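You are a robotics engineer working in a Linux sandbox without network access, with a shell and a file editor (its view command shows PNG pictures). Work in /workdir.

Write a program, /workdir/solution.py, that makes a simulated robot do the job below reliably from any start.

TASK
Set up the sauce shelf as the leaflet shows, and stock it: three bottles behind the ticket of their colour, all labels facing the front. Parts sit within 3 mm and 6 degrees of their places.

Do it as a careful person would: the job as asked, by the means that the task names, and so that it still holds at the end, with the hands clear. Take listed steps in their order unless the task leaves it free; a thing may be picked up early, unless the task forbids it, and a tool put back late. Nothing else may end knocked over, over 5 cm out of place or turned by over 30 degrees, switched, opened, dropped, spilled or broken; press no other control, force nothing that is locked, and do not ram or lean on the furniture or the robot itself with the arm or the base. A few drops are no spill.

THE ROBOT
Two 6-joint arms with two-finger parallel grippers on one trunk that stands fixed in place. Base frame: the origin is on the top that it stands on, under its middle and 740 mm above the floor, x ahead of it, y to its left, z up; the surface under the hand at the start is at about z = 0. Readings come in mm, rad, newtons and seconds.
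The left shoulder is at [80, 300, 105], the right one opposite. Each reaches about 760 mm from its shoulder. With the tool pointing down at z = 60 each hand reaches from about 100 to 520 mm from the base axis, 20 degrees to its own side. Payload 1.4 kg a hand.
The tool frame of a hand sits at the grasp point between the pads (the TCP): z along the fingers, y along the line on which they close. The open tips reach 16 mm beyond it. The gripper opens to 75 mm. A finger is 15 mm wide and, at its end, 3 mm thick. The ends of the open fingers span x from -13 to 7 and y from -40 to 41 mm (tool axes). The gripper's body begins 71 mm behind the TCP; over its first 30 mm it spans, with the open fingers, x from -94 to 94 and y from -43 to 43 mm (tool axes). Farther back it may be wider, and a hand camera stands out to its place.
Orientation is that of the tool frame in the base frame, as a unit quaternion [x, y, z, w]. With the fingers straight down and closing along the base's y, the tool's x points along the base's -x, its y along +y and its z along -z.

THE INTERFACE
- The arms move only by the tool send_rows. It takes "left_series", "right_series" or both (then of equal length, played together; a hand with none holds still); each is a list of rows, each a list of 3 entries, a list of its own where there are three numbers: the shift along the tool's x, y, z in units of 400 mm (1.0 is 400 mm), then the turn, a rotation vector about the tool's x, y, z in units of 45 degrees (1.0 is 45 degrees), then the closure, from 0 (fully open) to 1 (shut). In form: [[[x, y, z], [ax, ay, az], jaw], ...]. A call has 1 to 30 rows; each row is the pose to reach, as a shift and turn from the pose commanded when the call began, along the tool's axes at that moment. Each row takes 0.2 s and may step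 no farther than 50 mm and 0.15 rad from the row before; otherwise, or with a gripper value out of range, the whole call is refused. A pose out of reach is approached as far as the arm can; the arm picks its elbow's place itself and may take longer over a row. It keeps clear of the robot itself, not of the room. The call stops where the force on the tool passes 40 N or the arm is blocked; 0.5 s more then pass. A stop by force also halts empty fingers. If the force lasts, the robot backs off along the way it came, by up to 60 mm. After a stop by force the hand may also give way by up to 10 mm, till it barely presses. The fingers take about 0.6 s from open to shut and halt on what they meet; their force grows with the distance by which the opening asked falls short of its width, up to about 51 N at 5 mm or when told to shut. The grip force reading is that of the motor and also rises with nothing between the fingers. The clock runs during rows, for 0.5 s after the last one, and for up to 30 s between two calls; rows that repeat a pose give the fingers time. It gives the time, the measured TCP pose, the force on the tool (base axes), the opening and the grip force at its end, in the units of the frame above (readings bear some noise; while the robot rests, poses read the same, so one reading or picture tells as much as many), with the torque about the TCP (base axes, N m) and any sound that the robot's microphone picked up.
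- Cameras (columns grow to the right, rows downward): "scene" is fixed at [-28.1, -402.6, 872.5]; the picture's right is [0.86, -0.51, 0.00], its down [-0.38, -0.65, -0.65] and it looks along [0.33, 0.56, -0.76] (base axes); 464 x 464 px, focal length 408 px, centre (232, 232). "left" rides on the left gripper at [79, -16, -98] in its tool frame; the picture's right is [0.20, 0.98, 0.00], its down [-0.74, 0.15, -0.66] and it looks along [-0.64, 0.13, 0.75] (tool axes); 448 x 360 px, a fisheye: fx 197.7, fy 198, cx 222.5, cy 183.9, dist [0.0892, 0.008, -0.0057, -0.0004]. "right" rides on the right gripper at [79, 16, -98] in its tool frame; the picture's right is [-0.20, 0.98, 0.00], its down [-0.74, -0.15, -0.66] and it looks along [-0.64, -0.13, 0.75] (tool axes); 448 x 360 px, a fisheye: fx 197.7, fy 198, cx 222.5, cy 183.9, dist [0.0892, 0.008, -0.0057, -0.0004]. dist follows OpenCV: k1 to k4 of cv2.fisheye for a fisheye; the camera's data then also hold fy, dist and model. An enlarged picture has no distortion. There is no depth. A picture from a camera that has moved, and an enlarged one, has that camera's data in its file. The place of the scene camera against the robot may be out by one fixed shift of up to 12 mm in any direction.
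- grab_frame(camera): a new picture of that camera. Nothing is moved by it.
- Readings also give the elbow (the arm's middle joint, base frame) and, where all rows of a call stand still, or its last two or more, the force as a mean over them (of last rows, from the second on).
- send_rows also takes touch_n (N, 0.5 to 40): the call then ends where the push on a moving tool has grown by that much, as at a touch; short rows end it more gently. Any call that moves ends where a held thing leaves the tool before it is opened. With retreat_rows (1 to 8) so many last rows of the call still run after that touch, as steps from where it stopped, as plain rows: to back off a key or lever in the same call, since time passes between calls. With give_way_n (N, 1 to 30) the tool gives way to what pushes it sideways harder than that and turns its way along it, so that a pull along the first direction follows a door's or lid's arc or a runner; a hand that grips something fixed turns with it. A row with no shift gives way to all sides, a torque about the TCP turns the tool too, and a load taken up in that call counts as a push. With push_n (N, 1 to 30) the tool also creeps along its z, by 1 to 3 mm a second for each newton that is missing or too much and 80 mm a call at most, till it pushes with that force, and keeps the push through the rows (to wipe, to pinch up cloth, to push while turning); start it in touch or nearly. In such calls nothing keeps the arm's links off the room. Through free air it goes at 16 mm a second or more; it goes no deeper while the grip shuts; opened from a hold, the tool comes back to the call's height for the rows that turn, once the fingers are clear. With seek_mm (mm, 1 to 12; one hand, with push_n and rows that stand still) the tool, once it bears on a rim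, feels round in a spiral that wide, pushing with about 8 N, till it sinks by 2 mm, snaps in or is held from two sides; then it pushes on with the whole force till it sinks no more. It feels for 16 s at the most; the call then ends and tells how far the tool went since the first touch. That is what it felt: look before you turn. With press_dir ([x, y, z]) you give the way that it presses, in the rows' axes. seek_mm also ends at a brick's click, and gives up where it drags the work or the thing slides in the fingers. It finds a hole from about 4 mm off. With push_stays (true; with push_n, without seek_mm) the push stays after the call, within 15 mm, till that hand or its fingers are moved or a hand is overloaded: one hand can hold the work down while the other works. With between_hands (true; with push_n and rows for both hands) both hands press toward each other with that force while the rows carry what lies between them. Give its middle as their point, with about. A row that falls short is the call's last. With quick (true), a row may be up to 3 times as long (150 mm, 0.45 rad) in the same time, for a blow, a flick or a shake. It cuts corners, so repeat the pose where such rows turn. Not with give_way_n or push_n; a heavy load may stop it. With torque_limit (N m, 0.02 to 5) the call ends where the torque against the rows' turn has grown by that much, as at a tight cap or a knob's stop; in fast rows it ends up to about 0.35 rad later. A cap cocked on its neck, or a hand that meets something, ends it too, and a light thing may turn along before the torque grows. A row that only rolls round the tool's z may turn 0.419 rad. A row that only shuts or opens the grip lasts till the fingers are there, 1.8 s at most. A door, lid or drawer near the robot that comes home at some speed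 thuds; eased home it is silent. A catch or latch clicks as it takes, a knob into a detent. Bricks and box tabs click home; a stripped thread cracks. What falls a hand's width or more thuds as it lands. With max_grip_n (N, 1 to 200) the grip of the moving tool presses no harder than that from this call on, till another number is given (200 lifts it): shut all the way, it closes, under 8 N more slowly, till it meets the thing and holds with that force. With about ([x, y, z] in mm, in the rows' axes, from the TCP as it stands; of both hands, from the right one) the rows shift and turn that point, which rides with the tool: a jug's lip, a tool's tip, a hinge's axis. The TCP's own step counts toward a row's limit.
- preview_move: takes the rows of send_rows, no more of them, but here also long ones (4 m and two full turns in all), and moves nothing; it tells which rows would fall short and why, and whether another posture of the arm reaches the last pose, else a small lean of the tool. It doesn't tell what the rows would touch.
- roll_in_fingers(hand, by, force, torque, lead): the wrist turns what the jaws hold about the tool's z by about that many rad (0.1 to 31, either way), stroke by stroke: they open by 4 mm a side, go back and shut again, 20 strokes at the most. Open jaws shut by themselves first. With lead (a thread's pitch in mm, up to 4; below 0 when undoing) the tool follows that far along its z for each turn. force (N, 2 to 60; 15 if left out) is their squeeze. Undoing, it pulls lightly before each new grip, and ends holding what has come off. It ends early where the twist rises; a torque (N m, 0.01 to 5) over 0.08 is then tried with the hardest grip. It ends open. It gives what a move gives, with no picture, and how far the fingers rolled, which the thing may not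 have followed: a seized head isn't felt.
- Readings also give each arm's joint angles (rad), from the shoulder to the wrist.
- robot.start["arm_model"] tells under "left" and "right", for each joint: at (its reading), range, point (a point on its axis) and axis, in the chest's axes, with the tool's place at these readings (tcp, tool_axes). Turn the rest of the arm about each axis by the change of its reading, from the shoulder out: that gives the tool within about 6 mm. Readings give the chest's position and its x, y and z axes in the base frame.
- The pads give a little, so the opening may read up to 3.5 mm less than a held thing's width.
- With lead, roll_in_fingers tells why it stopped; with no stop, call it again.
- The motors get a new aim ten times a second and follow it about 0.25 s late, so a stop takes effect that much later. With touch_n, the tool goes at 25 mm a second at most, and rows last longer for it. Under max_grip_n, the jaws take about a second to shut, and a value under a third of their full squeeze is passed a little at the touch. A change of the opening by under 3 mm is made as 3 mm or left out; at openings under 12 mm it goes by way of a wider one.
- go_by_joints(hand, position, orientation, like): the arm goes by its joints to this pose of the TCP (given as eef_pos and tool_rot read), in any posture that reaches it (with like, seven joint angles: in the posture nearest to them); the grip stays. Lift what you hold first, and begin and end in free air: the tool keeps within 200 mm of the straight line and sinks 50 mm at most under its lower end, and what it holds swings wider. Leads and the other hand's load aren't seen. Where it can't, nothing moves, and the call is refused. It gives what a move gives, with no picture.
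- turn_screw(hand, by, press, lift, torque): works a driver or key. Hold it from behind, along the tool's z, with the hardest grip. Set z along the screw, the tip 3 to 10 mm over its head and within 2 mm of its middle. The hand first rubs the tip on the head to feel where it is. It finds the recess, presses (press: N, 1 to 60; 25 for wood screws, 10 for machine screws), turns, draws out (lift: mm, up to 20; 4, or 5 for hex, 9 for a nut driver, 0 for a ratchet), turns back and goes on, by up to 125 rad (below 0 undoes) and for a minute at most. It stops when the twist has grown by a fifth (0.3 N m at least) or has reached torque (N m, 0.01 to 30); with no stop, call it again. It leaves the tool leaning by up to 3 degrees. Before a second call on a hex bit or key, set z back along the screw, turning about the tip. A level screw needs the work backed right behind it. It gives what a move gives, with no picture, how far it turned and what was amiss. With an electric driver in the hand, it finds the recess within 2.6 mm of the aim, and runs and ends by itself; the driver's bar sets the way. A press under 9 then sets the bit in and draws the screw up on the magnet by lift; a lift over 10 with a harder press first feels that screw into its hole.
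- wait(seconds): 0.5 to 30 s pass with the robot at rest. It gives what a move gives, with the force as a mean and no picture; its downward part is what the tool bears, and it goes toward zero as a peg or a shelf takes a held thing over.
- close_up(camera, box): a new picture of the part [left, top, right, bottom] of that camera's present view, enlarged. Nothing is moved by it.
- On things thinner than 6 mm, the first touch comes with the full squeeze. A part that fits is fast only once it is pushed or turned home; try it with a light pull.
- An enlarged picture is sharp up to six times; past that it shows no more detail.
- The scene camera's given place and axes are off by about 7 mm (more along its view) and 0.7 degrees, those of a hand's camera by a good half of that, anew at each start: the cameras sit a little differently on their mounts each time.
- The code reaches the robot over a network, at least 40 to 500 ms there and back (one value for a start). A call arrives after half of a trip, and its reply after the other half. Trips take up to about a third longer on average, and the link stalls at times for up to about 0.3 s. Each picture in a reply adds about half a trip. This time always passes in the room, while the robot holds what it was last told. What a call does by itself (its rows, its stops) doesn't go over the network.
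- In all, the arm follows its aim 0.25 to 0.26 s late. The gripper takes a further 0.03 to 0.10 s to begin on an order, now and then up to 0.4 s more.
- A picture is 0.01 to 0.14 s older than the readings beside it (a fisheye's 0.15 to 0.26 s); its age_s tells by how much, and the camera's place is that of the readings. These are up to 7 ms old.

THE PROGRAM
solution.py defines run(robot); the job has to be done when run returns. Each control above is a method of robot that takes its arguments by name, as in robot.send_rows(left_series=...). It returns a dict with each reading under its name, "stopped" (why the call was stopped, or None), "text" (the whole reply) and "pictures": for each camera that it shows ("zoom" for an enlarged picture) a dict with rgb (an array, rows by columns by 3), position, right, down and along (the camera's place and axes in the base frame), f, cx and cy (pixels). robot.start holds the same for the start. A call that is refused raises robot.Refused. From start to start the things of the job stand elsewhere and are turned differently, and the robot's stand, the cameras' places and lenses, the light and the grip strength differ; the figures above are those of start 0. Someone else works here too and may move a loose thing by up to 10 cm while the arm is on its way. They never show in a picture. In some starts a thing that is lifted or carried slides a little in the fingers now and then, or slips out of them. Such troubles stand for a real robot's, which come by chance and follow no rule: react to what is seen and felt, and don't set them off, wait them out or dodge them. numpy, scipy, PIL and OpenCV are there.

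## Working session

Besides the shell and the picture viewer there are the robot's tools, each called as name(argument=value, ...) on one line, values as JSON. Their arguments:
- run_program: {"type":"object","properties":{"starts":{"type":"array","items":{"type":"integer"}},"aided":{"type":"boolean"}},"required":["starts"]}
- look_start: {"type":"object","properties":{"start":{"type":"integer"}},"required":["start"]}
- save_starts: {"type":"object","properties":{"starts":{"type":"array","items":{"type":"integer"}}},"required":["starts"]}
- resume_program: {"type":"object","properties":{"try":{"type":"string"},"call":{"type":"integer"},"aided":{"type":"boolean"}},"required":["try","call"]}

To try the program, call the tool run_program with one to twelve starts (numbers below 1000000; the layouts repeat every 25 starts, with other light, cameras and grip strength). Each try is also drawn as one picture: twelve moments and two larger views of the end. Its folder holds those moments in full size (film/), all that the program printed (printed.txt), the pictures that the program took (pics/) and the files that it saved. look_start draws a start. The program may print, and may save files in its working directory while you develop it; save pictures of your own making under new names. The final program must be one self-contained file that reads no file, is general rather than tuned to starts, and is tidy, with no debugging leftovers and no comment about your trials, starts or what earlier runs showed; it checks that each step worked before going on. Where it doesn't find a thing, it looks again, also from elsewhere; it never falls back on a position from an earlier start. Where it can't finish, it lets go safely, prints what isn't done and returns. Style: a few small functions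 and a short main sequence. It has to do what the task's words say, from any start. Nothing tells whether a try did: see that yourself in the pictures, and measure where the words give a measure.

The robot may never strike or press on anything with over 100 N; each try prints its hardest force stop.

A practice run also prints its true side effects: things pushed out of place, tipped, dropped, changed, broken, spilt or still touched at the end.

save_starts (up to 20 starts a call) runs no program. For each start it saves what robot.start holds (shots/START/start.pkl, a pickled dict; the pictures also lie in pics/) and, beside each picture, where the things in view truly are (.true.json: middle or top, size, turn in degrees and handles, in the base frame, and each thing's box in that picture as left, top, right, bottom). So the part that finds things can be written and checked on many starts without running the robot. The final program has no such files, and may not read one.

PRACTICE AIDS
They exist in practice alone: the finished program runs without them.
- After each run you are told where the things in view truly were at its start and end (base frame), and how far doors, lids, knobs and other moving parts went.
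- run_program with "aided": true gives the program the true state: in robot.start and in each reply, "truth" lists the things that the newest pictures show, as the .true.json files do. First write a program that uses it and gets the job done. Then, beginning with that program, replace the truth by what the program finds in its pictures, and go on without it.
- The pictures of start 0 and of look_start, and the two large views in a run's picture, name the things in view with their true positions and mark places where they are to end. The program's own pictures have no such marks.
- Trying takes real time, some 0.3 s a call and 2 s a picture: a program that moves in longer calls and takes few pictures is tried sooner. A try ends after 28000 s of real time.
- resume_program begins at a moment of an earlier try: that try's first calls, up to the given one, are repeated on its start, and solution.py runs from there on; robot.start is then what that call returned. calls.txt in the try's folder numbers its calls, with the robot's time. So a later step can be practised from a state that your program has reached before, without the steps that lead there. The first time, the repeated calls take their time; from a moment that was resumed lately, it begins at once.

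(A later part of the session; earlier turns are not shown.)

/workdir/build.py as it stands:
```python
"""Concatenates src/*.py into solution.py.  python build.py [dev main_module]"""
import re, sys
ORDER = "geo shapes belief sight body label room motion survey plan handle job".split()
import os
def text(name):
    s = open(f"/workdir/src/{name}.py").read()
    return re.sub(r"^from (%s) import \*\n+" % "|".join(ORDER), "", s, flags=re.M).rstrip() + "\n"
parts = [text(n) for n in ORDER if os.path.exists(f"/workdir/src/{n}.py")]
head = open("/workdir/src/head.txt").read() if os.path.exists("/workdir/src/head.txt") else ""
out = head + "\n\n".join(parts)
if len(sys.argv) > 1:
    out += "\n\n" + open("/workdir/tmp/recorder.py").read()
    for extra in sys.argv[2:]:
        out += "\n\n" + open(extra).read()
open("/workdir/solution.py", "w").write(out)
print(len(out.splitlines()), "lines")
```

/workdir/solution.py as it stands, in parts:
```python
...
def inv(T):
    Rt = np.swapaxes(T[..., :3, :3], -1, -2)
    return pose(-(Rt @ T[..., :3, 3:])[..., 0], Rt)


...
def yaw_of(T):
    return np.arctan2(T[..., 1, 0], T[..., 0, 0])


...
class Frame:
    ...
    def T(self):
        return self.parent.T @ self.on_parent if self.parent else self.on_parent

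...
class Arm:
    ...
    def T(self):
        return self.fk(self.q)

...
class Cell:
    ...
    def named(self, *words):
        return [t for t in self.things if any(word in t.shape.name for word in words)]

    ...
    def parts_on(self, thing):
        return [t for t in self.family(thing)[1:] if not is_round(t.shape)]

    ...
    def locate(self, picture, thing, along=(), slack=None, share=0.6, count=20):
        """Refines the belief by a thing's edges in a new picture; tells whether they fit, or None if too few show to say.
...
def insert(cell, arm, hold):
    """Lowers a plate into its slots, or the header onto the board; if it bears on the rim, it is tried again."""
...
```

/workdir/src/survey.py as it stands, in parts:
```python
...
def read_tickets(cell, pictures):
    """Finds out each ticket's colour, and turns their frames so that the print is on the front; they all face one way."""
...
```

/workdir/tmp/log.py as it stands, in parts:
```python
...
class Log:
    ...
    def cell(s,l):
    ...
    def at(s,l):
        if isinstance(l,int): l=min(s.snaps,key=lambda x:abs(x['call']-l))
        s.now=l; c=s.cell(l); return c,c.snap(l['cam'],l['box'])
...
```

View /workdir/tmp/l1.png

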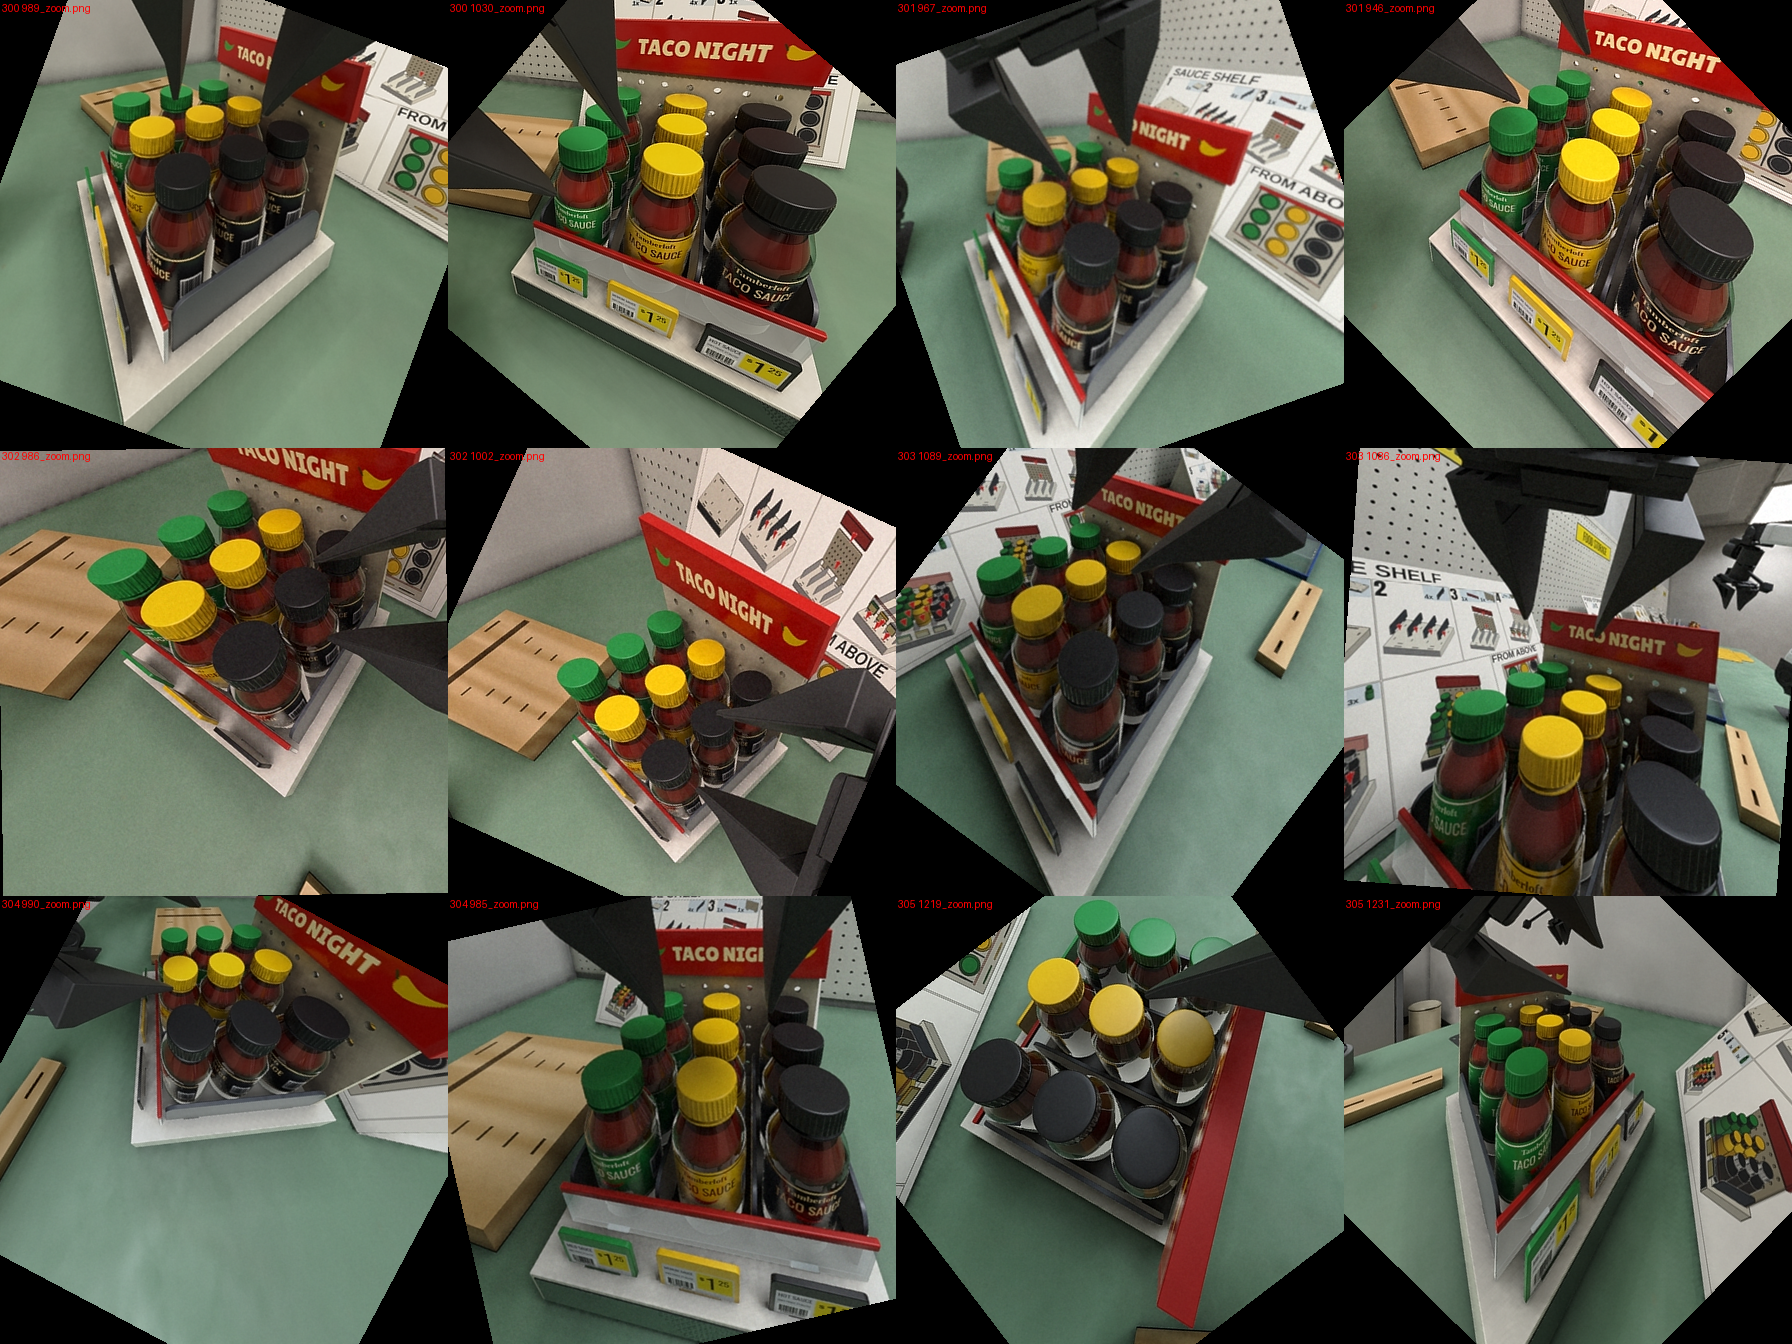

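View /workdir/tmp/l2.png

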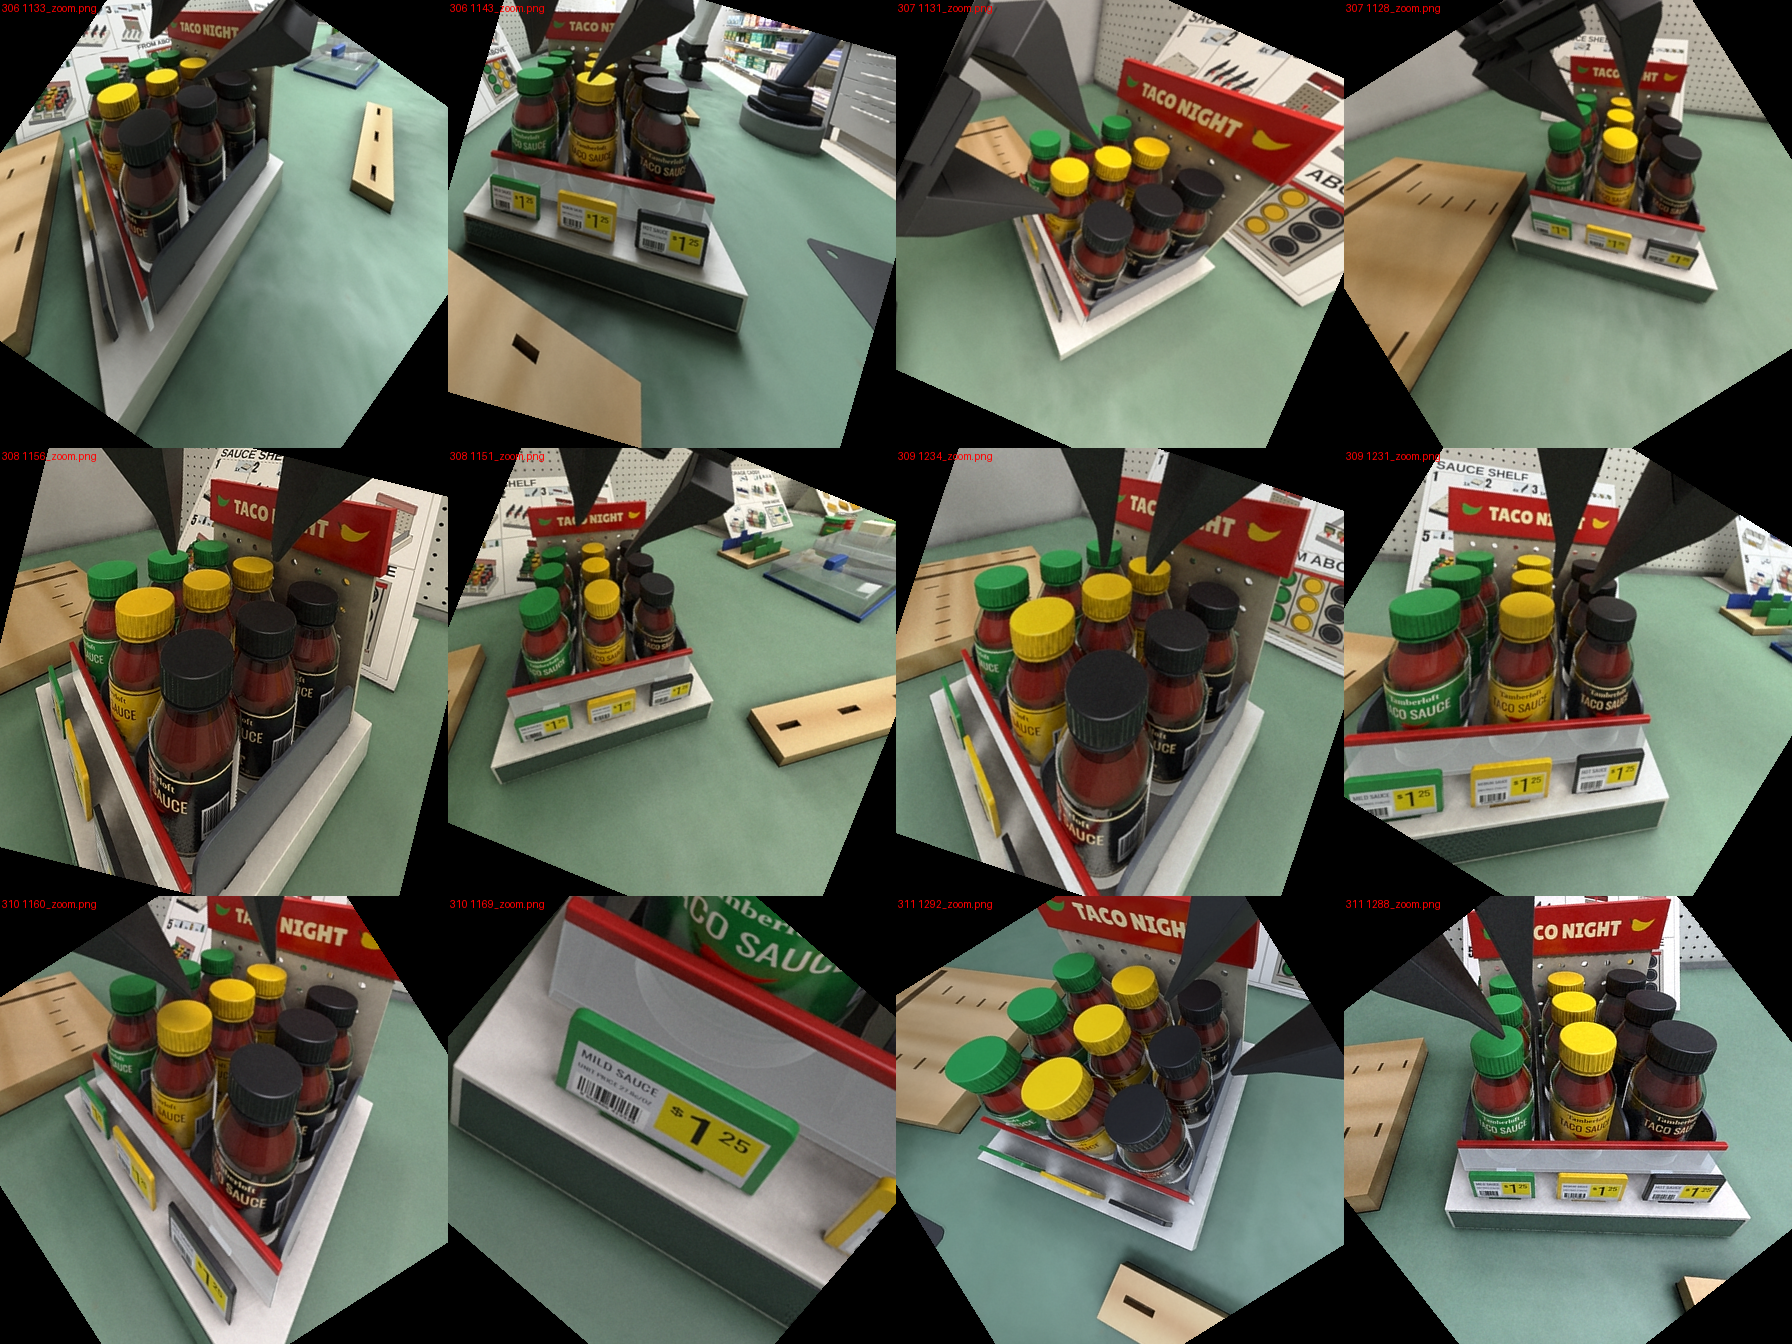

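```bash
cd /workdir; cat > tmp/tk2.py <<'E'
import sys; sys.path.insert(0,'/workdir/tmp')
from log import *
import survey as S
for run in ('031_start202','032_start208','032_start222'):
    G=Log(run); zs=[l for l in G.snaps if l['box'] is not None]
    c,p=G.at(zs[0]); it=iter(zs)
    def look(*a,**k):
        G.now=next(it); return True
    def insp(cell,picture,thing):
        c2,p2=G.at(G.now); ok=c2.locate(p2,c2.holder,c2.parts_on(c2.holder)); p2.T=c.holder.T@inv(c2.holder.T)@p2.T; return p2 if ok else None
    S.look_from,S.inspect=look,insp
    S.read_tickets(c,[])
    e=G.cell(zs[4])
    print(run,[(t.shape.name,round(np.degrees(yaw_of(t.T)))) for t in c.named('ticket')],[(t.shape.name,round(np.degrees(yaw_of(t.T)))) for t in e.named('ticket')])
E
timeout 100 python tmp/tk2.py; python build.py; python -c "import ast;ast.parse(open('solution.py').read())"; diff old/solution_run033.py solution.py | grep -c '^[<>]'
```

```text
031_start202 [('yellow ticket', -90), ('black ticket', -90), ('green ticket', -90)] [('yellow ticket', -90), ('black ticket', -90), ('green ticket', -90)]
032_start208 [('green ticket', -103), ('black ticket', -103), ('yellow ticket', -103)] [('green ticket', -103), ('black ticket', -103), ('yellow ticket', -103)]
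032_start222 [('yellow ticket', -89), ('black ticket', -89), ('green ticket', -89)] [('yellow ticket', -89), ('black ticket', -89), ('green ticket', -89)]
2593 lines
43
```

run_program(starts=[327,312,313,314,315,316,317,318,319,320,321,323], aided=false)

```text
start 327: the program ran to its end; ended at 2364 s after 1308 calls; force stops 0; side effects: none; picture: runs/034_start327/film.png
truly, at the start (base frame, mm): shelf deck middle [375.0, 187.0, 18.0], turned -88.0 degrees; lane divider middle [307.0, 386.0, 48.0], turned 21.0 degrees; lane divider middle [294.0, 418.0, 48.0], turned 21.0 degrees; lane divider middle [282.0, 449.0, 48.0], turned 21.0 degrees; lane divider middle [269.0, 481.0, 48.0], turned 21.0 degrees; front fence middle [257.0, 513.0, 45.0], turned 21.0 degrees; back board middle [226.0, 593.0, 94.0], turned 21.0 degrees; header sign middle [242.0, 552.0, 30.0], turned 21.0 degrees; price ticket middle [232.0, -153.0, 30.0], turned -90.0 degrees; mild sauce bottle middle [305.0, -75.0, 59.0], turned -55.0 degrees; mild sauce bottle middle [387.0, 7.0, 59.0], turned -140.0 degrees; mild sauce bottle middle [590.0, -37.0, 59.0], turned -76.0 degrees; price ticket middle [232.0, 3.0, 30.0], turned -90.0 degrees; medium sauce bottle middle [172.0, -95.0, 59.0], turned -93.0 degrees; medium sauce bottle middle [387.0, -75.0, 59.0], turned -30.0 degrees; medium sauce bottle middle [473.0, 10.0, 59.0], turned -160.0 degrees
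truly, at the end (base frame, mm): shelf deck middle [375.0, 187.0, 18.0], turned -88.0 degrees; lane divider middle [380.0, 283.0, 53.0], turned 1.0 degrees; lane divider middle [382.0, 219.0, 53.0], turned 2.0 degrees; lane divider middle [384.0, 155.0, 53.0], turned 2.0 degrees; lane divider middle [386.0, 91.0, 53.0], turned 1.0 degrees; front fence middle [302.0, 184.0, 50.0], turned -88.0 degrees; back board middle [465.0, 189.0, 99.0], turned -88.0 degrees; header sign middle [466.0, 188.0, 197.0], turned -88.0 degrees; price ticket middle [281.0, 248.0, 47.0], turned -88.0 degrees; mild sauce bottle middle [381.0, 251.0, 95.0], turned -89.0 degrees; mild sauce bottle middle [435.0, 253.0, 95.0], turned -88.0 degrees; mild sauce bottle middle [329.0, 249.0, 95.0], turned -87.0 degrees; price ticket middle [283.0, 184.0, 47.0], turned -88.0 degrees; medium sauce bottle middle [384.0, 188.0, 95.0], turned -88.0 degrees; medium sauce bottle middle [436.0, 187.0, 95.0], turned -89.0 degrees; medium sauce bottle middle [331.0, 185.0, 95.0], turned -87.0 degrees
Setback: the right arm stopped short (stopped in row 6 (right hand): the held thing left the tool; the commanded pose is now the measured one)
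The shelf is set up and stocked.

start 312: the program ran to its end; ended at 1875 s after 1026 calls; force stops 0; side effects: none; picture: runs/034_start312/film.png
truly, at the start (base frame, mm): shelf deck middle [358.0, 175.0, 18.0], turned -86.0 degrees; lane divider middle [303.0, 391.0, 48.0], turned -19.0 degrees; lane divider middle [314.0, 423.0, 48.0], turned -19.0 degrees; lane divider middle [325.0, 455.0, 48.0], turned -19.0 degrees; lane divider middle [336.0, 487.0, 48.0], turned -19.0 degrees; front fence middle [347.0, 520.0, 45.0], turned -19.0 degrees; back board middle [375.0, 601.0, 94.0], turned -19.0 degrees; header sign middle [361.0, 559.0, 30.0], turned -19.0 degrees; price ticket middle [100.0, -44.0, 30.0], turned -127.0 degrees; mild sauce bottle middle [305.0, -75.0, 59.0], turned -55.0 degrees; mild sauce bottle middle [387.0, 7.0, 59.0], turned -140.0 degrees; mild sauce bottle middle [586.0, -139.0, 59.0], turned -80.0 degrees; price ticket middle [193.0, 81.0, 30.0], turned -127.0 degrees; medium sauce bottle middle [305.0, -169.0, 59.0], turned -119.0 degrees; medium sauce bottle middle [387.0, -75.0, 59.0], turned -30.0 degrees; medium sauce bottle middle [475.0, 7.0, 59.0], turned -154.0 degrees
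truly, at the end (base frame, mm): shelf deck middle [358.0, 175.0, 18.0], turned -86.0 degrees; lane divider middle [358.0, 271.0, 53.0], turned 4.0 degrees; lane divider middle [363.0, 208.0, 53.0], turned 4.0 degrees; lane divider middle [368.0, 144.0, 53.0], turned 4.0 degrees; lane divider middle [372.0, 79.0, 53.0], turned 4.0 degrees; front fence middle [284.0, 170.0, 50.0], turned -86.0 degrees; back board middle [447.0, 181.0, 99.0], turned -86.0 degrees; header sign middle [447.0, 180.0, 197.0], turned -86.0 degrees; price ticket middle [261.0, 232.0, 47.0], turned -86.0 degrees; mild sauce bottle middle [369.0, 112.0, 95.0], turned -86.0 degrees; mild sauce bottle middle [414.0, 244.0, 95.0], turned -87.0 degrees; mild sauce bottle middle [360.0, 239.0, 95.0], turned -86.0 degrees; price ticket middle [265.0, 168.0, 47.0], turned -86.0 degrees; medium sauce bottle middle [419.0, 180.0, 95.0], turned -85.0 degrees; medium sauce bottle middle [366.0, 177.0, 95.0], turned -84.0 degrees; medium sauce bottle middle [311.0, 173.0, 95.0], turned -87.0 degrees
Setback: the yellow bottle did not get into its lane
Setback: the deck is not where it was
Setback: no way was found to bring the green bottle to its place
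Setback: no way was found to bring the green bottle to its place
Setback: no way was found to bring the green bottle to its place
Setback: no way was found to bring the green bottle to its place
Setback: no way was found to bring the green bottle to its place
Setback: no way was found to bring the green bottle to its place
Setback: no way was found to bring the green bottle to its place
Given up: no way was found to bring the green bottle to its place
Not in place: green bottle

start 313: the program ran to its end; ended at 3124 s after 1419 calls; force stops 0; side effects: none; picture: runs/034_start313/film.png
truly, at the start (base frame, mm): shelf deck middle [343.0, 199.0, 18.0], turned -82.0 degrees; lane divider middle [320.0, 383.0, 48.0], turned 9.0 degrees; lane divider middle [315.0, 417.0, 48.0], turned 9.0 degrees; lane divider middle [310.0, 451.0, 48.0], turned 9.0 degrees; lane divider middle [304.0, 484.0, 48.0], turned 9.0 degrees; front fence middle [299.0, 519.0, 45.0], turned 9.0 degrees; back board middle [286.0, 603.0, 94.0], turned 9.0 degrees; header sign middle [293.0, 559.0, 30.0], turned 9.0 degrees; price ticket middle [168.0, -92.0, 30.0], turned -96.0 degrees; mild sauce bottle middle [296.0, -77.0, 59.0], turned -77.0 degrees; mild sauce bottle middle [387.0, 7.0, 59.0], turned -140.0 degrees; mild sauce bottle middle [471.0, -193.0, 59.0], turned -91.0 degrees; price ticket middle [184.0, 63.0, 30.0], turned -96.0 degrees; medium sauce bottle middle [307.0, -198.0, 59.0], turned -95.0 degrees; medium sauce bottle middle [387.0, -75.0, 59.0], turned -30.0 degrees; medium sauce bottle middle [485.0, 25.0, 59.0], turned -163.0 degrees
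truly, at the end (base frame, mm): shelf deck middle [343.0, 199.0, 18.0], turned -82.0 degrees; lane divider middle [338.0, 295.0, 53.0], turned 8.0 degrees; lane divider middle [347.0, 231.0, 53.0], turned 8.0 degrees; lane divider middle [355.0, 168.0, 53.0], turned 8.0 degrees; lane divider middle [364.0, 104.0, 53.0], turned 8.0 degrees; front fence middle [271.0, 189.0, 50.0], turned -83.0 degrees; back board middle [431.0, 210.0, 99.0], turned -82.0 degrees; header sign middle [431.0, 210.0, 197.0], turned -82.0 degrees; price ticket middle [243.0, 250.0, 47.0], turned -82.0 degrees; mild sauce bottle middle [394.0, 270.0, 95.0], turned -82.0 degrees; mild sauce bottle middle [459.0, -37.0, 25.0], turned -113.0 degrees; mild sauce bottle middle [343.0, 264.0, 95.0], turned -82.0 degrees; price ticket middle [252.0, 186.0, 47.0], turned -82.0 degrees; medium sauce bottle middle [403.0, 208.0, 95.0], turned -81.0 degrees; medium sauce bottle middle [304.0, 195.0, 95.0], turned -82.0 degrees; medium sauce bottle middle [354.0, 199.0, 95.0], turned -83.0 degrees
Setback: the left arm stopped short (stopped in row 13 (left hand): the held thing left the tool; the commanded pose is now the measured one)
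Setback: the left arm stopped short (out of reach)
Setback: the left arm stopped short (stopped in row 6 (left hand): the held thing left the tool; the commanded pose is now the measured one)
Setback: no way was found to bring the green bottle to its place
Setback: no way was found to bring the green bottle to its place
Setback: no way was found to bring the green bottle to its place
Setback: no way was found to bring the green bottle to its place
Setback: no way was found to bring the green bottle to its place
Setback: no way was found to bring the green bottle to its place
Setback: no way was found to bring the green bottle to its place
Given up: no way was found to bring the green bottle to its place
Not in place: green bottle

start 314: the program ran to its end; ended at 1833 s after 1011 calls; force stops 0; side effects: none; picture: runs/034_start314/film.png
truly, at the start (base frame, mm): shelf deck middle [374.0, 282.0, 18.0], turned -3.0 degrees; lane divider middle [382.0, 468.0, 48.0], turned 16.0 degrees; lane divider middle [372.0, 500.0, 48.0], turned 16.0 degrees; lane divider middle [363.0, 533.0, 48.0], turned 16.0 degrees; lane divider middle [353.0, 566.0, 48.0], turned 16.0 degrees; front fence middle [343.0, 599.0, 45.0], turned 16.0 degrees; back board middle [319.0, 681.0, 94.0], turned 16.0 degrees; header sign middle [332.0, 639.0, 30.0], turned 16.0 degrees; price ticket middle [102.0, 63.0, 30.0], turned -103.0 degrees; mild sauce bottle middle [305.0, 25.0, 59.0], turned -55.0 degrees; mild sauce bottle middle [387.0, 107.0, 59.0], turned -140.0 degrees; mild sauce bottle middle [521.0, -68.0, 59.0], turned -107.0 degrees; price ticket middle [139.0, 215.0, 30.0], turned -103.0 degrees; medium sauce bottle middle [303.0, -91.0, 59.0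], turned -107.0 degrees; medium sauce bottle middle [387.0, 25.0, 59.0], turned -30.0 degrees; medium sauce bottle middle [472.0, 114.0, 59.0], turned -162.0 degrees
truly, at the end (base frame, mm): shelf deck middle [374.0, 282.0, 18.0], turned -3.0 degrees; lane divider middle [406.0, 287.0, 53.0], turned -93.0 degrees; lane divider middle [342.0, 291.0, 53.0], turned -94.0 degrees; lane divider middle [278.0, 295.0, 53.0], turned -94.0 degrees; lane divider middle [470.0, 284.0, 53.0], turned 87.0 degrees; front fence middle [370.0, 209.0, 50.0], turned -3.0 degrees; back board middle [379.0, 371.0, 99.0], turned -3.0 degrees; header sign middle [379.0, 371.0, 197.0], turned -3.0 degrees; price ticket middle [304.0, 193.0, 47.0], turned -3.0 degrees; mild sauce bottle middle [313.0, 345.0, 95.0], turned -4.0 degrees; mild sauce bottle middle [311.0, 293.0, 95.0], turned -5.0 degrees; mild sauce bottle middle [307.0, 241.0, 95.0], turned -4.0 degrees; price ticket middle [368.0, 189.0, 47.0], turned -4.0 degrees; medium sauce bottle middle [378.0, 342.0, 95.0], turned -3.0 degrees; medium sauce bottle middle [374.0, 289.0, 95.0], turned -2.0 degrees; medium sauce bottle middle [370.0, 236.0, 95.0], turned -3.0 degrees
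Setback: the left arm stopped short (out of reach)
Setback: the black bottle or its place has shifted
The shelf is set up and stocked.

start 315: the program ran to its end; ended at 2801 s after 1458 calls; force stops 0; side effects: none; picture: runs/034_start315/film.png
truly, at the start (base frame, mm): shelf deck middle [346.0, 179.0, 18.0], turned 93.0 degrees; lane divider middle [250.0, 375.0, 48.0], turned -16.0 degrees; lane divider middle [260.0, 408.0, 48.0], turned -16.0 degrees; lane divider middle [269.0, 440.0, 48.0], turned -16.0 degrees; lane divider middle [278.0, 473.0, 48.0], turned -16.0 degrees; front fence middle [288.0, 507.0, 45.0], turned -16.0 degrees; back board middle [311.0, 588.0, 94.0], turned -16.0 degrees; header sign middle [299.0, 546.0, 30.0], turned -16.0 degrees; price ticket middle [190.0, -179.0, 30.0], turned -91.0 degrees; mild sauce bottle middle [305.0, -75.0, 59.0], turned -55.0 degrees; mild sauce bottle middle [387.0, 7.0, 59.0], turned -140.0 degrees; mild sauce bottle middle [533.0, -177.0, 59.0], turned -79.0 degrees; price ticket middle [192.0, -23.0, 30.0], turned -91.0 degrees; medium sauce bottle middle [304.0, -183.0, 59.0], turned -107.0 degrees; medium sauce bottle middle [387.0, -75.0, 59.0], turned -30.0 degrees; medium sauce bottle middle [469.0, 7.0, 59.0], turned -160.0 degrees
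truly, at the end (base frame, mm): shelf deck middle [346.0, 179.0, 18.0], turned 93.0 degrees; lane divider middle [334.0, 277.0, 53.0], turned 3.0 degrees; lane divider middle [337.0, 210.0, 53.0], turned 3.0 degrees; lane divider middle [340.0, 147.0, 53.0], turned 3.0 degrees; front fence middle [421.0, 183.0, 50.0], turned -87.0 degrees; back board middle [257.0, 175.0, 99.0], turned -87.0 degrees; header sign middle [256.0, 175.0, 197.0], turned 93.0 degrees; price ticket middle [442.0, 119.0, 47.0], turned 93.0 degrees; mild sauce bottle middle [291.0, 112.0, 95.0], turned 96.0 degrees; mild sauce bottle middle [342.0, 115.0, 95.0], turned 94.0 degrees; mild sauce bottle middle [394.0, 118.0, 95.0], turned 93.0 degrees; price ticket middle [438.0, 183.0, 47.0], turned 93.0 degrees; medium sauce bottle middle [390.0, 180.0, 95.0], turned 93.0 degrees; medium sauce bottle middle [285.0, 175.0, 95.0], turned 94.0 degrees; medium sauce bottle middle [338.0, 180.0, 95.0], turned 93.0 degrees; price ticket middle [435.0, 247.0, 47.0], turned 93.0 degrees
The shelf is set up and stocked.

start 316: the program ran to its end; ended at 1600 s after 852 calls; force stops 0; side effects: none; picture: runs/034_start316/film.png
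truly, at the start (base frame, mm): shelf deck middle [247.0, 144.0, 18.0], turned -95.0 degrees; lane divider middle [315.0, 300.0, 48.0], turned 2.0 degrees; lane divider middle [314.0, 334.0, 48.0], turned 2.0 degrees; lane divider middle [313.0, 368.0, 48.0], turned 2.0 degrees; lane divider middle [312.0, 402.0, 48.0], turned 2.0 degrees; front fence middle [311.0, 437.0, 45.0], turned 2.0 degrees; back board middle [309.0, 522.0, 94.0], turned 2.0 degrees; header sign middle [310.0, 478.0, 30.0], turned 2.0 degrees; price ticket middle [165.0, -174.0, 30.0], turned -94.0 degrees; mild sauce bottle middle [255.0, -125.0, 59.0], turned -55.0 degrees; mild sauce bottle middle [337.0, -43.0, 59.0], turned -140.0 degrees; mild sauce bottle middle [476.0, -218.0, 59.0], turned -107.0 degrees; price ticket middle [176.0, -18.0, 30.0], turned -94.0 degrees; medium sauce bottle middle [243.0, -221.0, 59.0], turned -101.0 degrees; medium sauce bottle middle [337.0, -125.0, 59.0], turned -30.0 degrees; medium sauce bottle middle [427.0, -23.0, 59.0], turned -164.0 degrees
truly, at the end (base frame, mm): shelf deck middle [247.0, 144.0, 18.0], turned -95.0 degrees; lane divider middle [262.0, 239.0, 53.0], turned -5.0 degrees; lane divider middle [257.0, 175.0, 53.0], turned -5.0 degrees; lane divider middle [252.0, 112.0, 53.0], turned -5.0 degrees; lane divider middle [247.0, 48.0, 53.0], turned -5.0 degrees; front fence middle [174.0, 150.0, 50.0], turned -95.0 degrees; back board middle [336.0, 136.0, 99.0], turned -95.0 degrees; header sign middle [336.0, 136.0, 197.0], turned -95.0 degrees; price ticket middle [160.0, 216.0, 47.0], turned -95.0 degrees; mild sauce bottle middle [311.0, 203.0, 95.0], turned -96.0 degrees; mild sauce bottle middle [261.0, 207.0, 95.0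], turned -95.0 degrees; mild sauce bottle middle [207.0, 213.0, 95.0], turned -95.0 degrees; price ticket middle [154.0, 152.0, 47.0], turned -95.0 degrees; medium sauce bottle middle [306.0, 140.0, 95.0], turned -94.0 degrees; medium sauce bottle middle [202.0, 149.0, 95.0], turned -94.0 degrees; medium sauce bottle middle [254.0, 142.0, 95.0], turned -94.0 degrees
Setback: the yellow bottle has moved
The shelf is set up and stocked.

start 317: the program ran to its end; ended at 2390 s after 1188 calls; force stops 0; side effects: none; picture: runs/034_start317/film.png
truly, at the start (base frame, mm): shelf deck middle [324.0, 193.0, 18.0], turned 20.0 degrees; lane divider middle [409.0, 379.0, 48.0], turned 8.0 degrees; lane divider middle [405.0, 413.0, 48.0], turned 8.0 degrees; lane divider middle [400.0, 446.0, 48.0], turned 8.0 degrees; lane divider middle [395.0, 480.0, 48.0], turned 8.0 degrees; front fence middle [391.0, 515.0, 45.0], turned 8.0 degrees; back board middle [379.0, 599.0, 94.0], turned 8.0 degrees; header sign middle [385.0, 555.0, 30.0], turned 8.0 degrees; price ticket middle [175.0, -153.0, 30.0], turned -95.0 degrees; mild sauce bottle middle [305.0, -75.0, 59.0], turned -55.0 degrees; mild sauce bottle middle [387.0, 7.0, 59.0], turned -140.0 degrees; mild sauce bottle middle [549.0, -108.0, 59.0], turned -79.0 degrees; price ticket middle [188.0, 2.0, 30.0], turned -95.0 degrees; medium sauce bottle middle [293.0, -164.0, 59.0], turned -101.0 degrees; medium sauce bottle middle [387.0, -75.0, 59.0], turned -30.0 degrees; medium sauce bottle middle [470.0, 3.0, 59.0], turned 172.0 degrees
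truly, at the end (base frame, mm): shelf deck middle [323.0, 193.0, 18.0], turned 20.0 degrees; lane divider middle [413.0, 233.0, 53.0], turned -70.0 degrees; lane divider middle [351.0, 211.0, 53.0], turned -70.0 degrees; lane divider middle [291.0, 189.0, 53.0], turned -70.0 degrees; lane divider middle [230.0, 167.0, 53.0], turned -70.0 degrees; front fence middle [348.0, 124.0, 50.0], turned 20.0 degrees; back board middle [293.0, 277.0, 99.0], turned 20.0 degrees; header sign middle [294.0, 277.0, 197.0], turned 20.0 degrees; mild sauce bottle middle [242.0, 227.0, 95.0], turned 20.0 degrees; mild sauce bottle middle [387.0, 7.0, 59.0], turned -140.0 degrees; mild sauce bottle middle [261.0, 179.0, 95.0], turned 20.0 degrees; price ticket middle [354.0, 106.0, 47.0], turned 19.0 degrees; medium sauce bottle middle [304.0, 250.0, 95.0], turned 20.0 degrees; medium sauce bottle middle [319.0, 201.0, 95.0], turned 19.0 degrees; medium sauce bottle middle [470.0, 3.0, 59.0], turned 172.0 degrees; price ticket middle [415.0, 127.0, 47.0], turned 20.0 degrees
Setback: the left arm stopped short (held back)
Setback: the right arm stopped short (held back)
Setback: the black bottle or its place has shifted
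Setback: the left arm stopped short (held back)
Setback: the left arm stopped short (held back)
Setback: the left arm stopped short (held back)
Setback: the left arm stopped short (held back)
Setback: the left arm stopped short (held back)
Setback: the left arm stopped short (held back)
Setback: the black bottle did not get into its lane
Setback: the left arm stopped short (held back)
Setback: the black bottle did not get into its lane
Given up: the black bottle did not get into its lane
Not in place: black bottle, green bottle, yellow bottle, black bottle

start 318: the program ran to its end; ended at 1703 s after 945 calls; force stops 0; side effects: none; picture: runs/034_start318/film.png
truly, at the start (base frame, mm): shelf deck middle [377.0, 194.0, 18.0], turned -84.0 degrees; lane divider middle [261.0, 412.0, 48.0], turned -25.0 degrees; lane divider middle [276.0, 443.0, 48.0], turned -25.0 degrees; lane divider middle [290.0, 474.0, 48.0], turned -25.0 degrees; lane divider middle [304.0, 505.0, 48.0], turned -25.0 degrees; front fence middle [319.0, 537.0, 45.0], turned -25.0 degrees; back board middle [354.0, 614.0, 94.0], turned -25.0 degrees; header sign middle [336.0, 574.0, 30.0], turned -25.0 degrees; price ticket middle [150.0, -63.0, 30.0], turned -87.0 degrees; mild sauce bottle middle [305.0, -75.0, 59.0], turned -55.0 degrees; mild sauce bottle middle [387.0, 7.0, 59.0], turned -140.0 degrees; mild sauce bottle middle [532.0, -155.0, 59.0], turned -85.0 degrees; price ticket middle [143.0, 92.0, 30.0], turned -87.0 degrees; medium sauce bottle middle [304.0, -168.0, 59.0], turned -111.0 degrees; medium sauce bottle middle [387.0, -75.0, 59.0], turned -30.0 degrees; medium sauce bottle middle [473.0, 8.0, 59.0], turned -176.0 degrees
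truly, at the end (base frame, mm): shelf deck middle [377.0, 194.0, 18.0], turned -84.0 degrees; lane divider middle [382.0, 226.0, 53.0], turned 5.0 degrees; lane divider middle [375.0, 292.0, 53.0], turned 6.0 degrees; lane divider middle [388.0, 163.0, 53.0], turned 5.0 degrees; lane divider middle [394.0, 99.0, 53.0], turned 6.0 degrees; front fence middle [304.0, 186.0, 50.0], turned -84.0 degrees; back board middle [466.0, 202.0, 99.0], turned -84.0 degrees; header sign middle [466.0, 202.0, 197.0], turned -84.0 degrees; price ticket middle [278.0, 249.0, 47.0], turned -84.0 degrees; mild sauce bottle middle [380.0, 260.0, 95.0], turned -84.0 degrees; mild sauce bottle middle [431.0, 264.0, 95.0], turned -84.0 degrees; mild sauce bottle middle [327.0, 254.0, 95.0], turned -84.0 degrees; price ticket middle [285.0, 185.0, 47.0], turned -85.0 degrees; medium sauce bottle middle [438.0, 201.0, 95.0], turned -84.0 degrees; medium sauce bottle middle [333.0, 190.0, 95.0], turned -83.0 degrees; medium sauce bottle middle [386.0, 194.0, 95.0], turned -85.0 degrees
The shelf is set up and stocked.

start 319: the program ran to its end; ended at 1517 s after 860 calls; force stops 0; side effects: none; picture: runs/034_start319/film.png
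truly, at the start (base frame, mm): shelf deck middle [389.0, 190.0, 18.0], turned -90.0 degrees; lane divider middle [259.0, 380.0, 48.0], turned -10.0 degrees; lane divider middle [265.0, 414.0, 48.0], turned -10.0 degrees; lane divider middle [271.0, 447.0, 48.0], turned -10.0 degrees; lane divider middle [276.0, 481.0, 48.0], turned -10.0 degrees; front fence middle [282.0, 515.0, 45.0], turned -10.0 degrees; back board middle [296.0, 599.0, 94.0], turned -10.0 degrees; header sign middle [289.0, 556.0, 30.0], turned -10.0 degrees; price ticket middle [197.0, -178.0, 30.0], turned -87.0 degrees; mild sauce bottle middle [305.0, -75.0, 59.0], turned -55.0 degrees; mild sauce bottle middle [387.0, 7.0, 59.0], turned -140.0 degrees; mild sauce bottle middle [497.0, -193.0, 59.0], turned -64.0 degrees; price ticket middle [190.0, -22.0, 30.0], turned -87.0 degrees; medium sauce bottle middle [305.0, -157.0, 59.0], turned -115.0 degrees; medium sauce bottle middle [387.0, -75.0, 59.0], turned -30.0 degrees; medium sauce bottle middle [476.0, 16.0, 59.0], turned -166.0 degrees
truly, at the end (base frame, mm): shelf deck middle [389.0, 190.0, 18.0], turned -90.0 degrees; lane divider middle [396.0, 286.0, 53.0], turned 0.0 degrees; lane divider middle [397.0, 222.0, 53.0], turned 0.0 degrees; lane divider middle [397.0, 158.0, 53.0], turned 0.0 degrees; lane divider middle [398.0, 94.0, 53.0], turned 0.0 degrees; front fence middle [316.0, 190.0, 50.0], turned -90.0 degrees; back board middle [478.0, 190.0, 99.0], turned -90.0 degrees; header sign middle [478.0, 190.0, 197.0], turned -89.0 degrees; price ticket middle [296.0, 253.0, 47.0], turned -90.0 degrees; mild sauce bottle middle [396.0, 254.0, 95.0], turned -90.0 degrees; mild sauce bottle middle [448.0, 255.0,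 95.0], turned -90.0 degrees; mild sauce bottle middle [345.0, 254.0, 95.0], turned -89.0 degrees; price ticket middle [297.0, 189.0, 47.0], turned -89.0 degrees; medium sauce bottle middle [449.0, 191.0, 95.0], turned -89.0 degrees; medium sauce bottle middle [344.0, 189.0, 95.0], turned -89.0 degrees; medium sauce bottle middle [397.0, 190.0, 95.0], turned -90.0 degrees
The shelf is set up and stocked.

start 320: the program ran to its end; ended at 1566 s after 901 calls; force stops 0; side effects: none; picture: runs/034_start320/film.png
truly, at the start (base frame, mm): shelf deck middle [302.0, 196.0, 18.0], turned -83.0 degrees; lane divider middle [324.0, 383.0, 48.0], turned -16.0 degrees; lane divider middle [333.0, 415.0, 48.0], turned -16.0 degrees; lane divider middle [342.0, 448.0, 48.0], turned -16.0 degrees; lane divider middle [351.0, 481.0, 48.0], turned -16.0 degrees; front fence middle [361.0, 514.0, 45.0], turned -16.0 degrees; back board middle [384.0, 596.0, 94.0], turned -16.0 degrees; header sign middle [372.0, 554.0, 30.0], turned -16.0 degrees; price ticket middle [159.0, -181.0, 30.0], turned -105.0 degrees; mild sauce bottle middle [305.0, -75.0, 59.0], turned -55.0 degrees; mild sauce bottle middle [387.0, 7.0, 59.0], turned -140.0 degrees; mild sauce bottle middle [564.0, -121.0, 59.0], turned -94.0 degrees; price ticket middle [200.0, -30.0, 30.0], turned -105.0 degrees; medium sauce bottle middle [307.0, -197.0, 59.0], turned -110.0 degrees; medium sauce bottle middle [387.0, -75.0, 59.0], turned -30.0 degrees; medium sauce bottle middle [481.0, 24.0, 59.0], turned -146.0 degrees
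truly, at the end (base frame, mm): shelf deck middle [302.0, 196.0, 18.0], turned -83.0 degrees; lane divider middle [297.0, 293.0, 53.0], turned 7.0 degrees; lane divider middle [306.0, 229.0, 53.0], turned 7.0 degrees; lane divider middle [314.0, 165.0, 53.0], turned 8.0 degrees; lane divider middle [322.0, 102.0, 53.0], turned 7.0 degrees; front fence middle [229.0, 187.0, 50.0], turned -83.0 degrees; back board middle [391.0, 207.0, 99.0], turned -83.0 degrees; header sign middle [391.0, 207.0, 197.0], turned -83.0 degrees; price ticket middle [202.0, 247.0, 47.0], turned -82.0 degrees; mild sauce bottle middle [302.0, 260.0, 95.0], turned -82.0 degrees; mild sauce bottle middle [353.0, 268.0, 95.0], turned -82.0 degrees; mild sauce bottle middle [249.0, 253.0, 95.0], turned -82.0 degrees; price ticket middle [210.0, 185.0, 47.0], turned -83.0 degrees; medium sauce bottle middle [362.0, 203.0, 95.0], turned -83.0 degrees; medium sauce bottle middle [257.0, 191.0, 95.0], turned -80.0 degrees; medium sauce bottle middle [308.0, 197.0, 95.0], turned -82.0 degrees
Setback: the right arm stopped short (out of reach)
The shelf is set up and stocked.

start 321: the program ran to its end; ended at 2078 s after 1009 calls; force stops 0; side effects: none; picture: runs/034_start321/film.png
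truly, at the start (base frame, mm): shelf deck middle [322.0, 178.0, 18.0], turned -93.0 degrees; lane divider middle [304.0, 375.0, 48.0], turned -7.0 degrees; lane divider middle [308.0, 409.0, 48.0], turned -7.0 degrees; lane divider middle [312.0, 443.0, 48.0], turned -7.0 degrees; lane divider middle [317.0, 476.0, 48.0], turned -7.0 degrees; front fence middle [321.0, 511.0, 45.0], turned -7.0 degrees; back board middle [332.0, 595.0, 94.0], turned -7.0 degrees; header sign middle [327.0, 552.0, 30.0], turned -7.0 degrees; price ticket middle [142.0, -37.0, 30.0], turned -74.0 degrees; mild sauce bottle middle [305.0, -75.0, 59.0], turned -55.0 degrees; mild sauce bottle middle [387.0, 7.0, 59.0], turned -140.0 degrees; mild sauce bottle middle [591.0, -117.0, 59.0], turned -94.0 degrees; price ticket middle [100.0, 113.0, 30.0], turned -74.0 degrees; medium sauce bottle middle [304.0, -180.0, 59.0], turned -114.0 degrees; medium sauce bottle middle [387.0, -75.0, 59.0], turned -30.0 degrees; medium sauce bottle middle [475.0, 24.0, 59.0], turned -168.0 degrees
truly, at the end (base frame, mm): shelf deck middle [322.0, 178.0, 18.0], turned -93.0 degrees; lane divider middle [335.0, 274.0, 53.0], turned -3.0 degrees; lane divider middle [331.0, 210.0, 53.0], turned -3.0 degrees; lane divider middle [327.0, 146.0, 53.0], turned -3.0 degrees; lane divider middle [323.0, 82.0, 53.0], turned -4.0 degrees; front fence middle [248.0, 183.0, 50.0], turned -93.0 degrees; back board middle [411.0, 174.0, 99.0], turned -93.0 degrees; header sign middle [410.0, 173.0, 197.0], turned -93.0 degrees; price ticket middle [233.0, 248.0, 47.0], turned -93.0 degrees; mild sauce bottle middle [385.0, 238.0, 95.0], turned -92.0 degrees; mild sauce bottle middle [281.0, 245.0, 95.0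], turned -93.0 degrees; mild sauce bottle middle [333.0, 243.0, 95.0], turned -93.0 degrees; price ticket middle [229.0, 183.0, 47.0], turned -93.0 degrees; medium sauce bottle middle [330.0, 177.0, 95.0], turned -93.0 degrees; medium sauce bottle middle [277.0, 181.0, 95.0], turned -93.0 degrees; medium sauce bottle middle [382.0, 176.0, 95.0], turned -92.0 degrees
Setback: the left arm stopped short (stopped in row 9 (left hand): the held thing left the tool; the commanded pose is now the measured one)
Setback: the right arm stopped short (stopped in row 5 (right hand): the held thing left the tool; the commanded pose is now the measured one)
The shelf is set up and stocked.

start 323: the program ran to its end; ended at 3130 s after 1380 calls; force stops 0; side effects: none; picture: runs/034_start323/film.png
truly, at the start (base frame, mm): shelf deck middle [343.0, 202.0, 18.0], turned -11.0 degrees; lane divider middle [281.0, 403.0, 48.0], turned -14.0 degrees; lane divider middle [289.0, 436.0, 48.0], turned -14.0 degrees; lane divider middle [298.0, 469.0, 48.0], turned -14.0 degrees; lane divider middle [306.0, 502.0, 48.0], turned -14.0 degrees; front fence middle [314.0, 536.0, 45.0], turned -14.0 degrees; back board middle [334.0, 619.0, 94.0], turned -14.0 degrees; header sign middle [324.0, 576.0, 30.0], turned -14.0 degrees; price ticket middle [96.0, -98.0, 30.0], turned -108.0 degrees; mild sauce bottle middle [305.0, -75.0, 59.0], turned -55.0 degrees; mild sauce bottle middle [387.0, 7.0, 59.0], turned -140.0 degrees; mild sauce bottle middle [583.0, -63.0, 59.0], turned -70.0 degrees; price ticket middle [143.0, 51.0, 30.0], turned -108.0 degrees; medium sauce bottle middle [305.0, -157.0, 59.0], turned -115.0 degrees; medium sauce bottle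 middle [387.0, -75.0, 59.0], turned -30.0 degrees; medium sauce bottle middle [469.0, 7.0, 59.0], turned -160.0 degrees
truly, at the end (base frame, mm): shelf deck middle [343.0, 202.0, 18.0], turned -11.0 degrees; lane divider middle [312.0, 216.0, 53.0], turned -101.0 degrees; lane divider middle [250.0, 228.0, 53.0], turned -101.0 degrees; lane divider middle [376.0, 204.0, 53.0], turned -101.0 degrees; lane divider middle [439.0, 192.0, 53.0], turned -101.0 degrees; front fence middle [329.0, 130.0, 50.0], turned -11.0 degrees; back board middle [360.0, 291.0, 99.0], turned -11.0 degrees; header sign middle [361.0, 294.0, 197.0], turned -11.0 degrees; price ticket middle [262.0, 123.0, 47.0], turned -11.0 degrees; mild sauce bottle middle [291.0, 273.0, 95.0], turned -11.0 degrees; mild sauce bottle middle [270.0, 168.0, 95.0], turned -12.0 degrees; mild sauce bottle middle [280.0, 223.0, 95.0], turned -11.0 degrees; price ticket middle [325.0, 111.0, 47.0], turned -11.0 degrees; medium sauce bottle middle [355.0, 263.0, 95.0], turned -10.0 degrees; medium sauce bottle middle [297.0, 15.0, 25.0], turned 16.0 degrees; medium sauce bottle middle [345.0, 209.0, 95.0], turned -12.0 degrees
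Setback: the header or its place has shifted
Setback: the right arm stopped short (stopped in row 8 (right hand): the held thing left the tool; the commanded pose is now the measured one)
Setback: the deck is not where it was
Setback: the right arm stopped short (stopped in row 6 (right hand): the held thing left the tool; the commanded pose is now the measured one)
Setback: no way was found to bring the yellow bottle to its place
Setback: no way was found to bring the yellow bottle to its place
Setback: no way was found to bring the yellow bottle to its place
Setback: no way was found to bring the yellow bottle to its place
Setback: no way was found to bring the yellow bottle to its place
Setback: no way was found to bring the yellow bottle to its place
Setback: no way was found to bring the yellow bottle to its place
Given up: no way was found to bring the yellow bottle to its place
Not in place: yellow bottle
```

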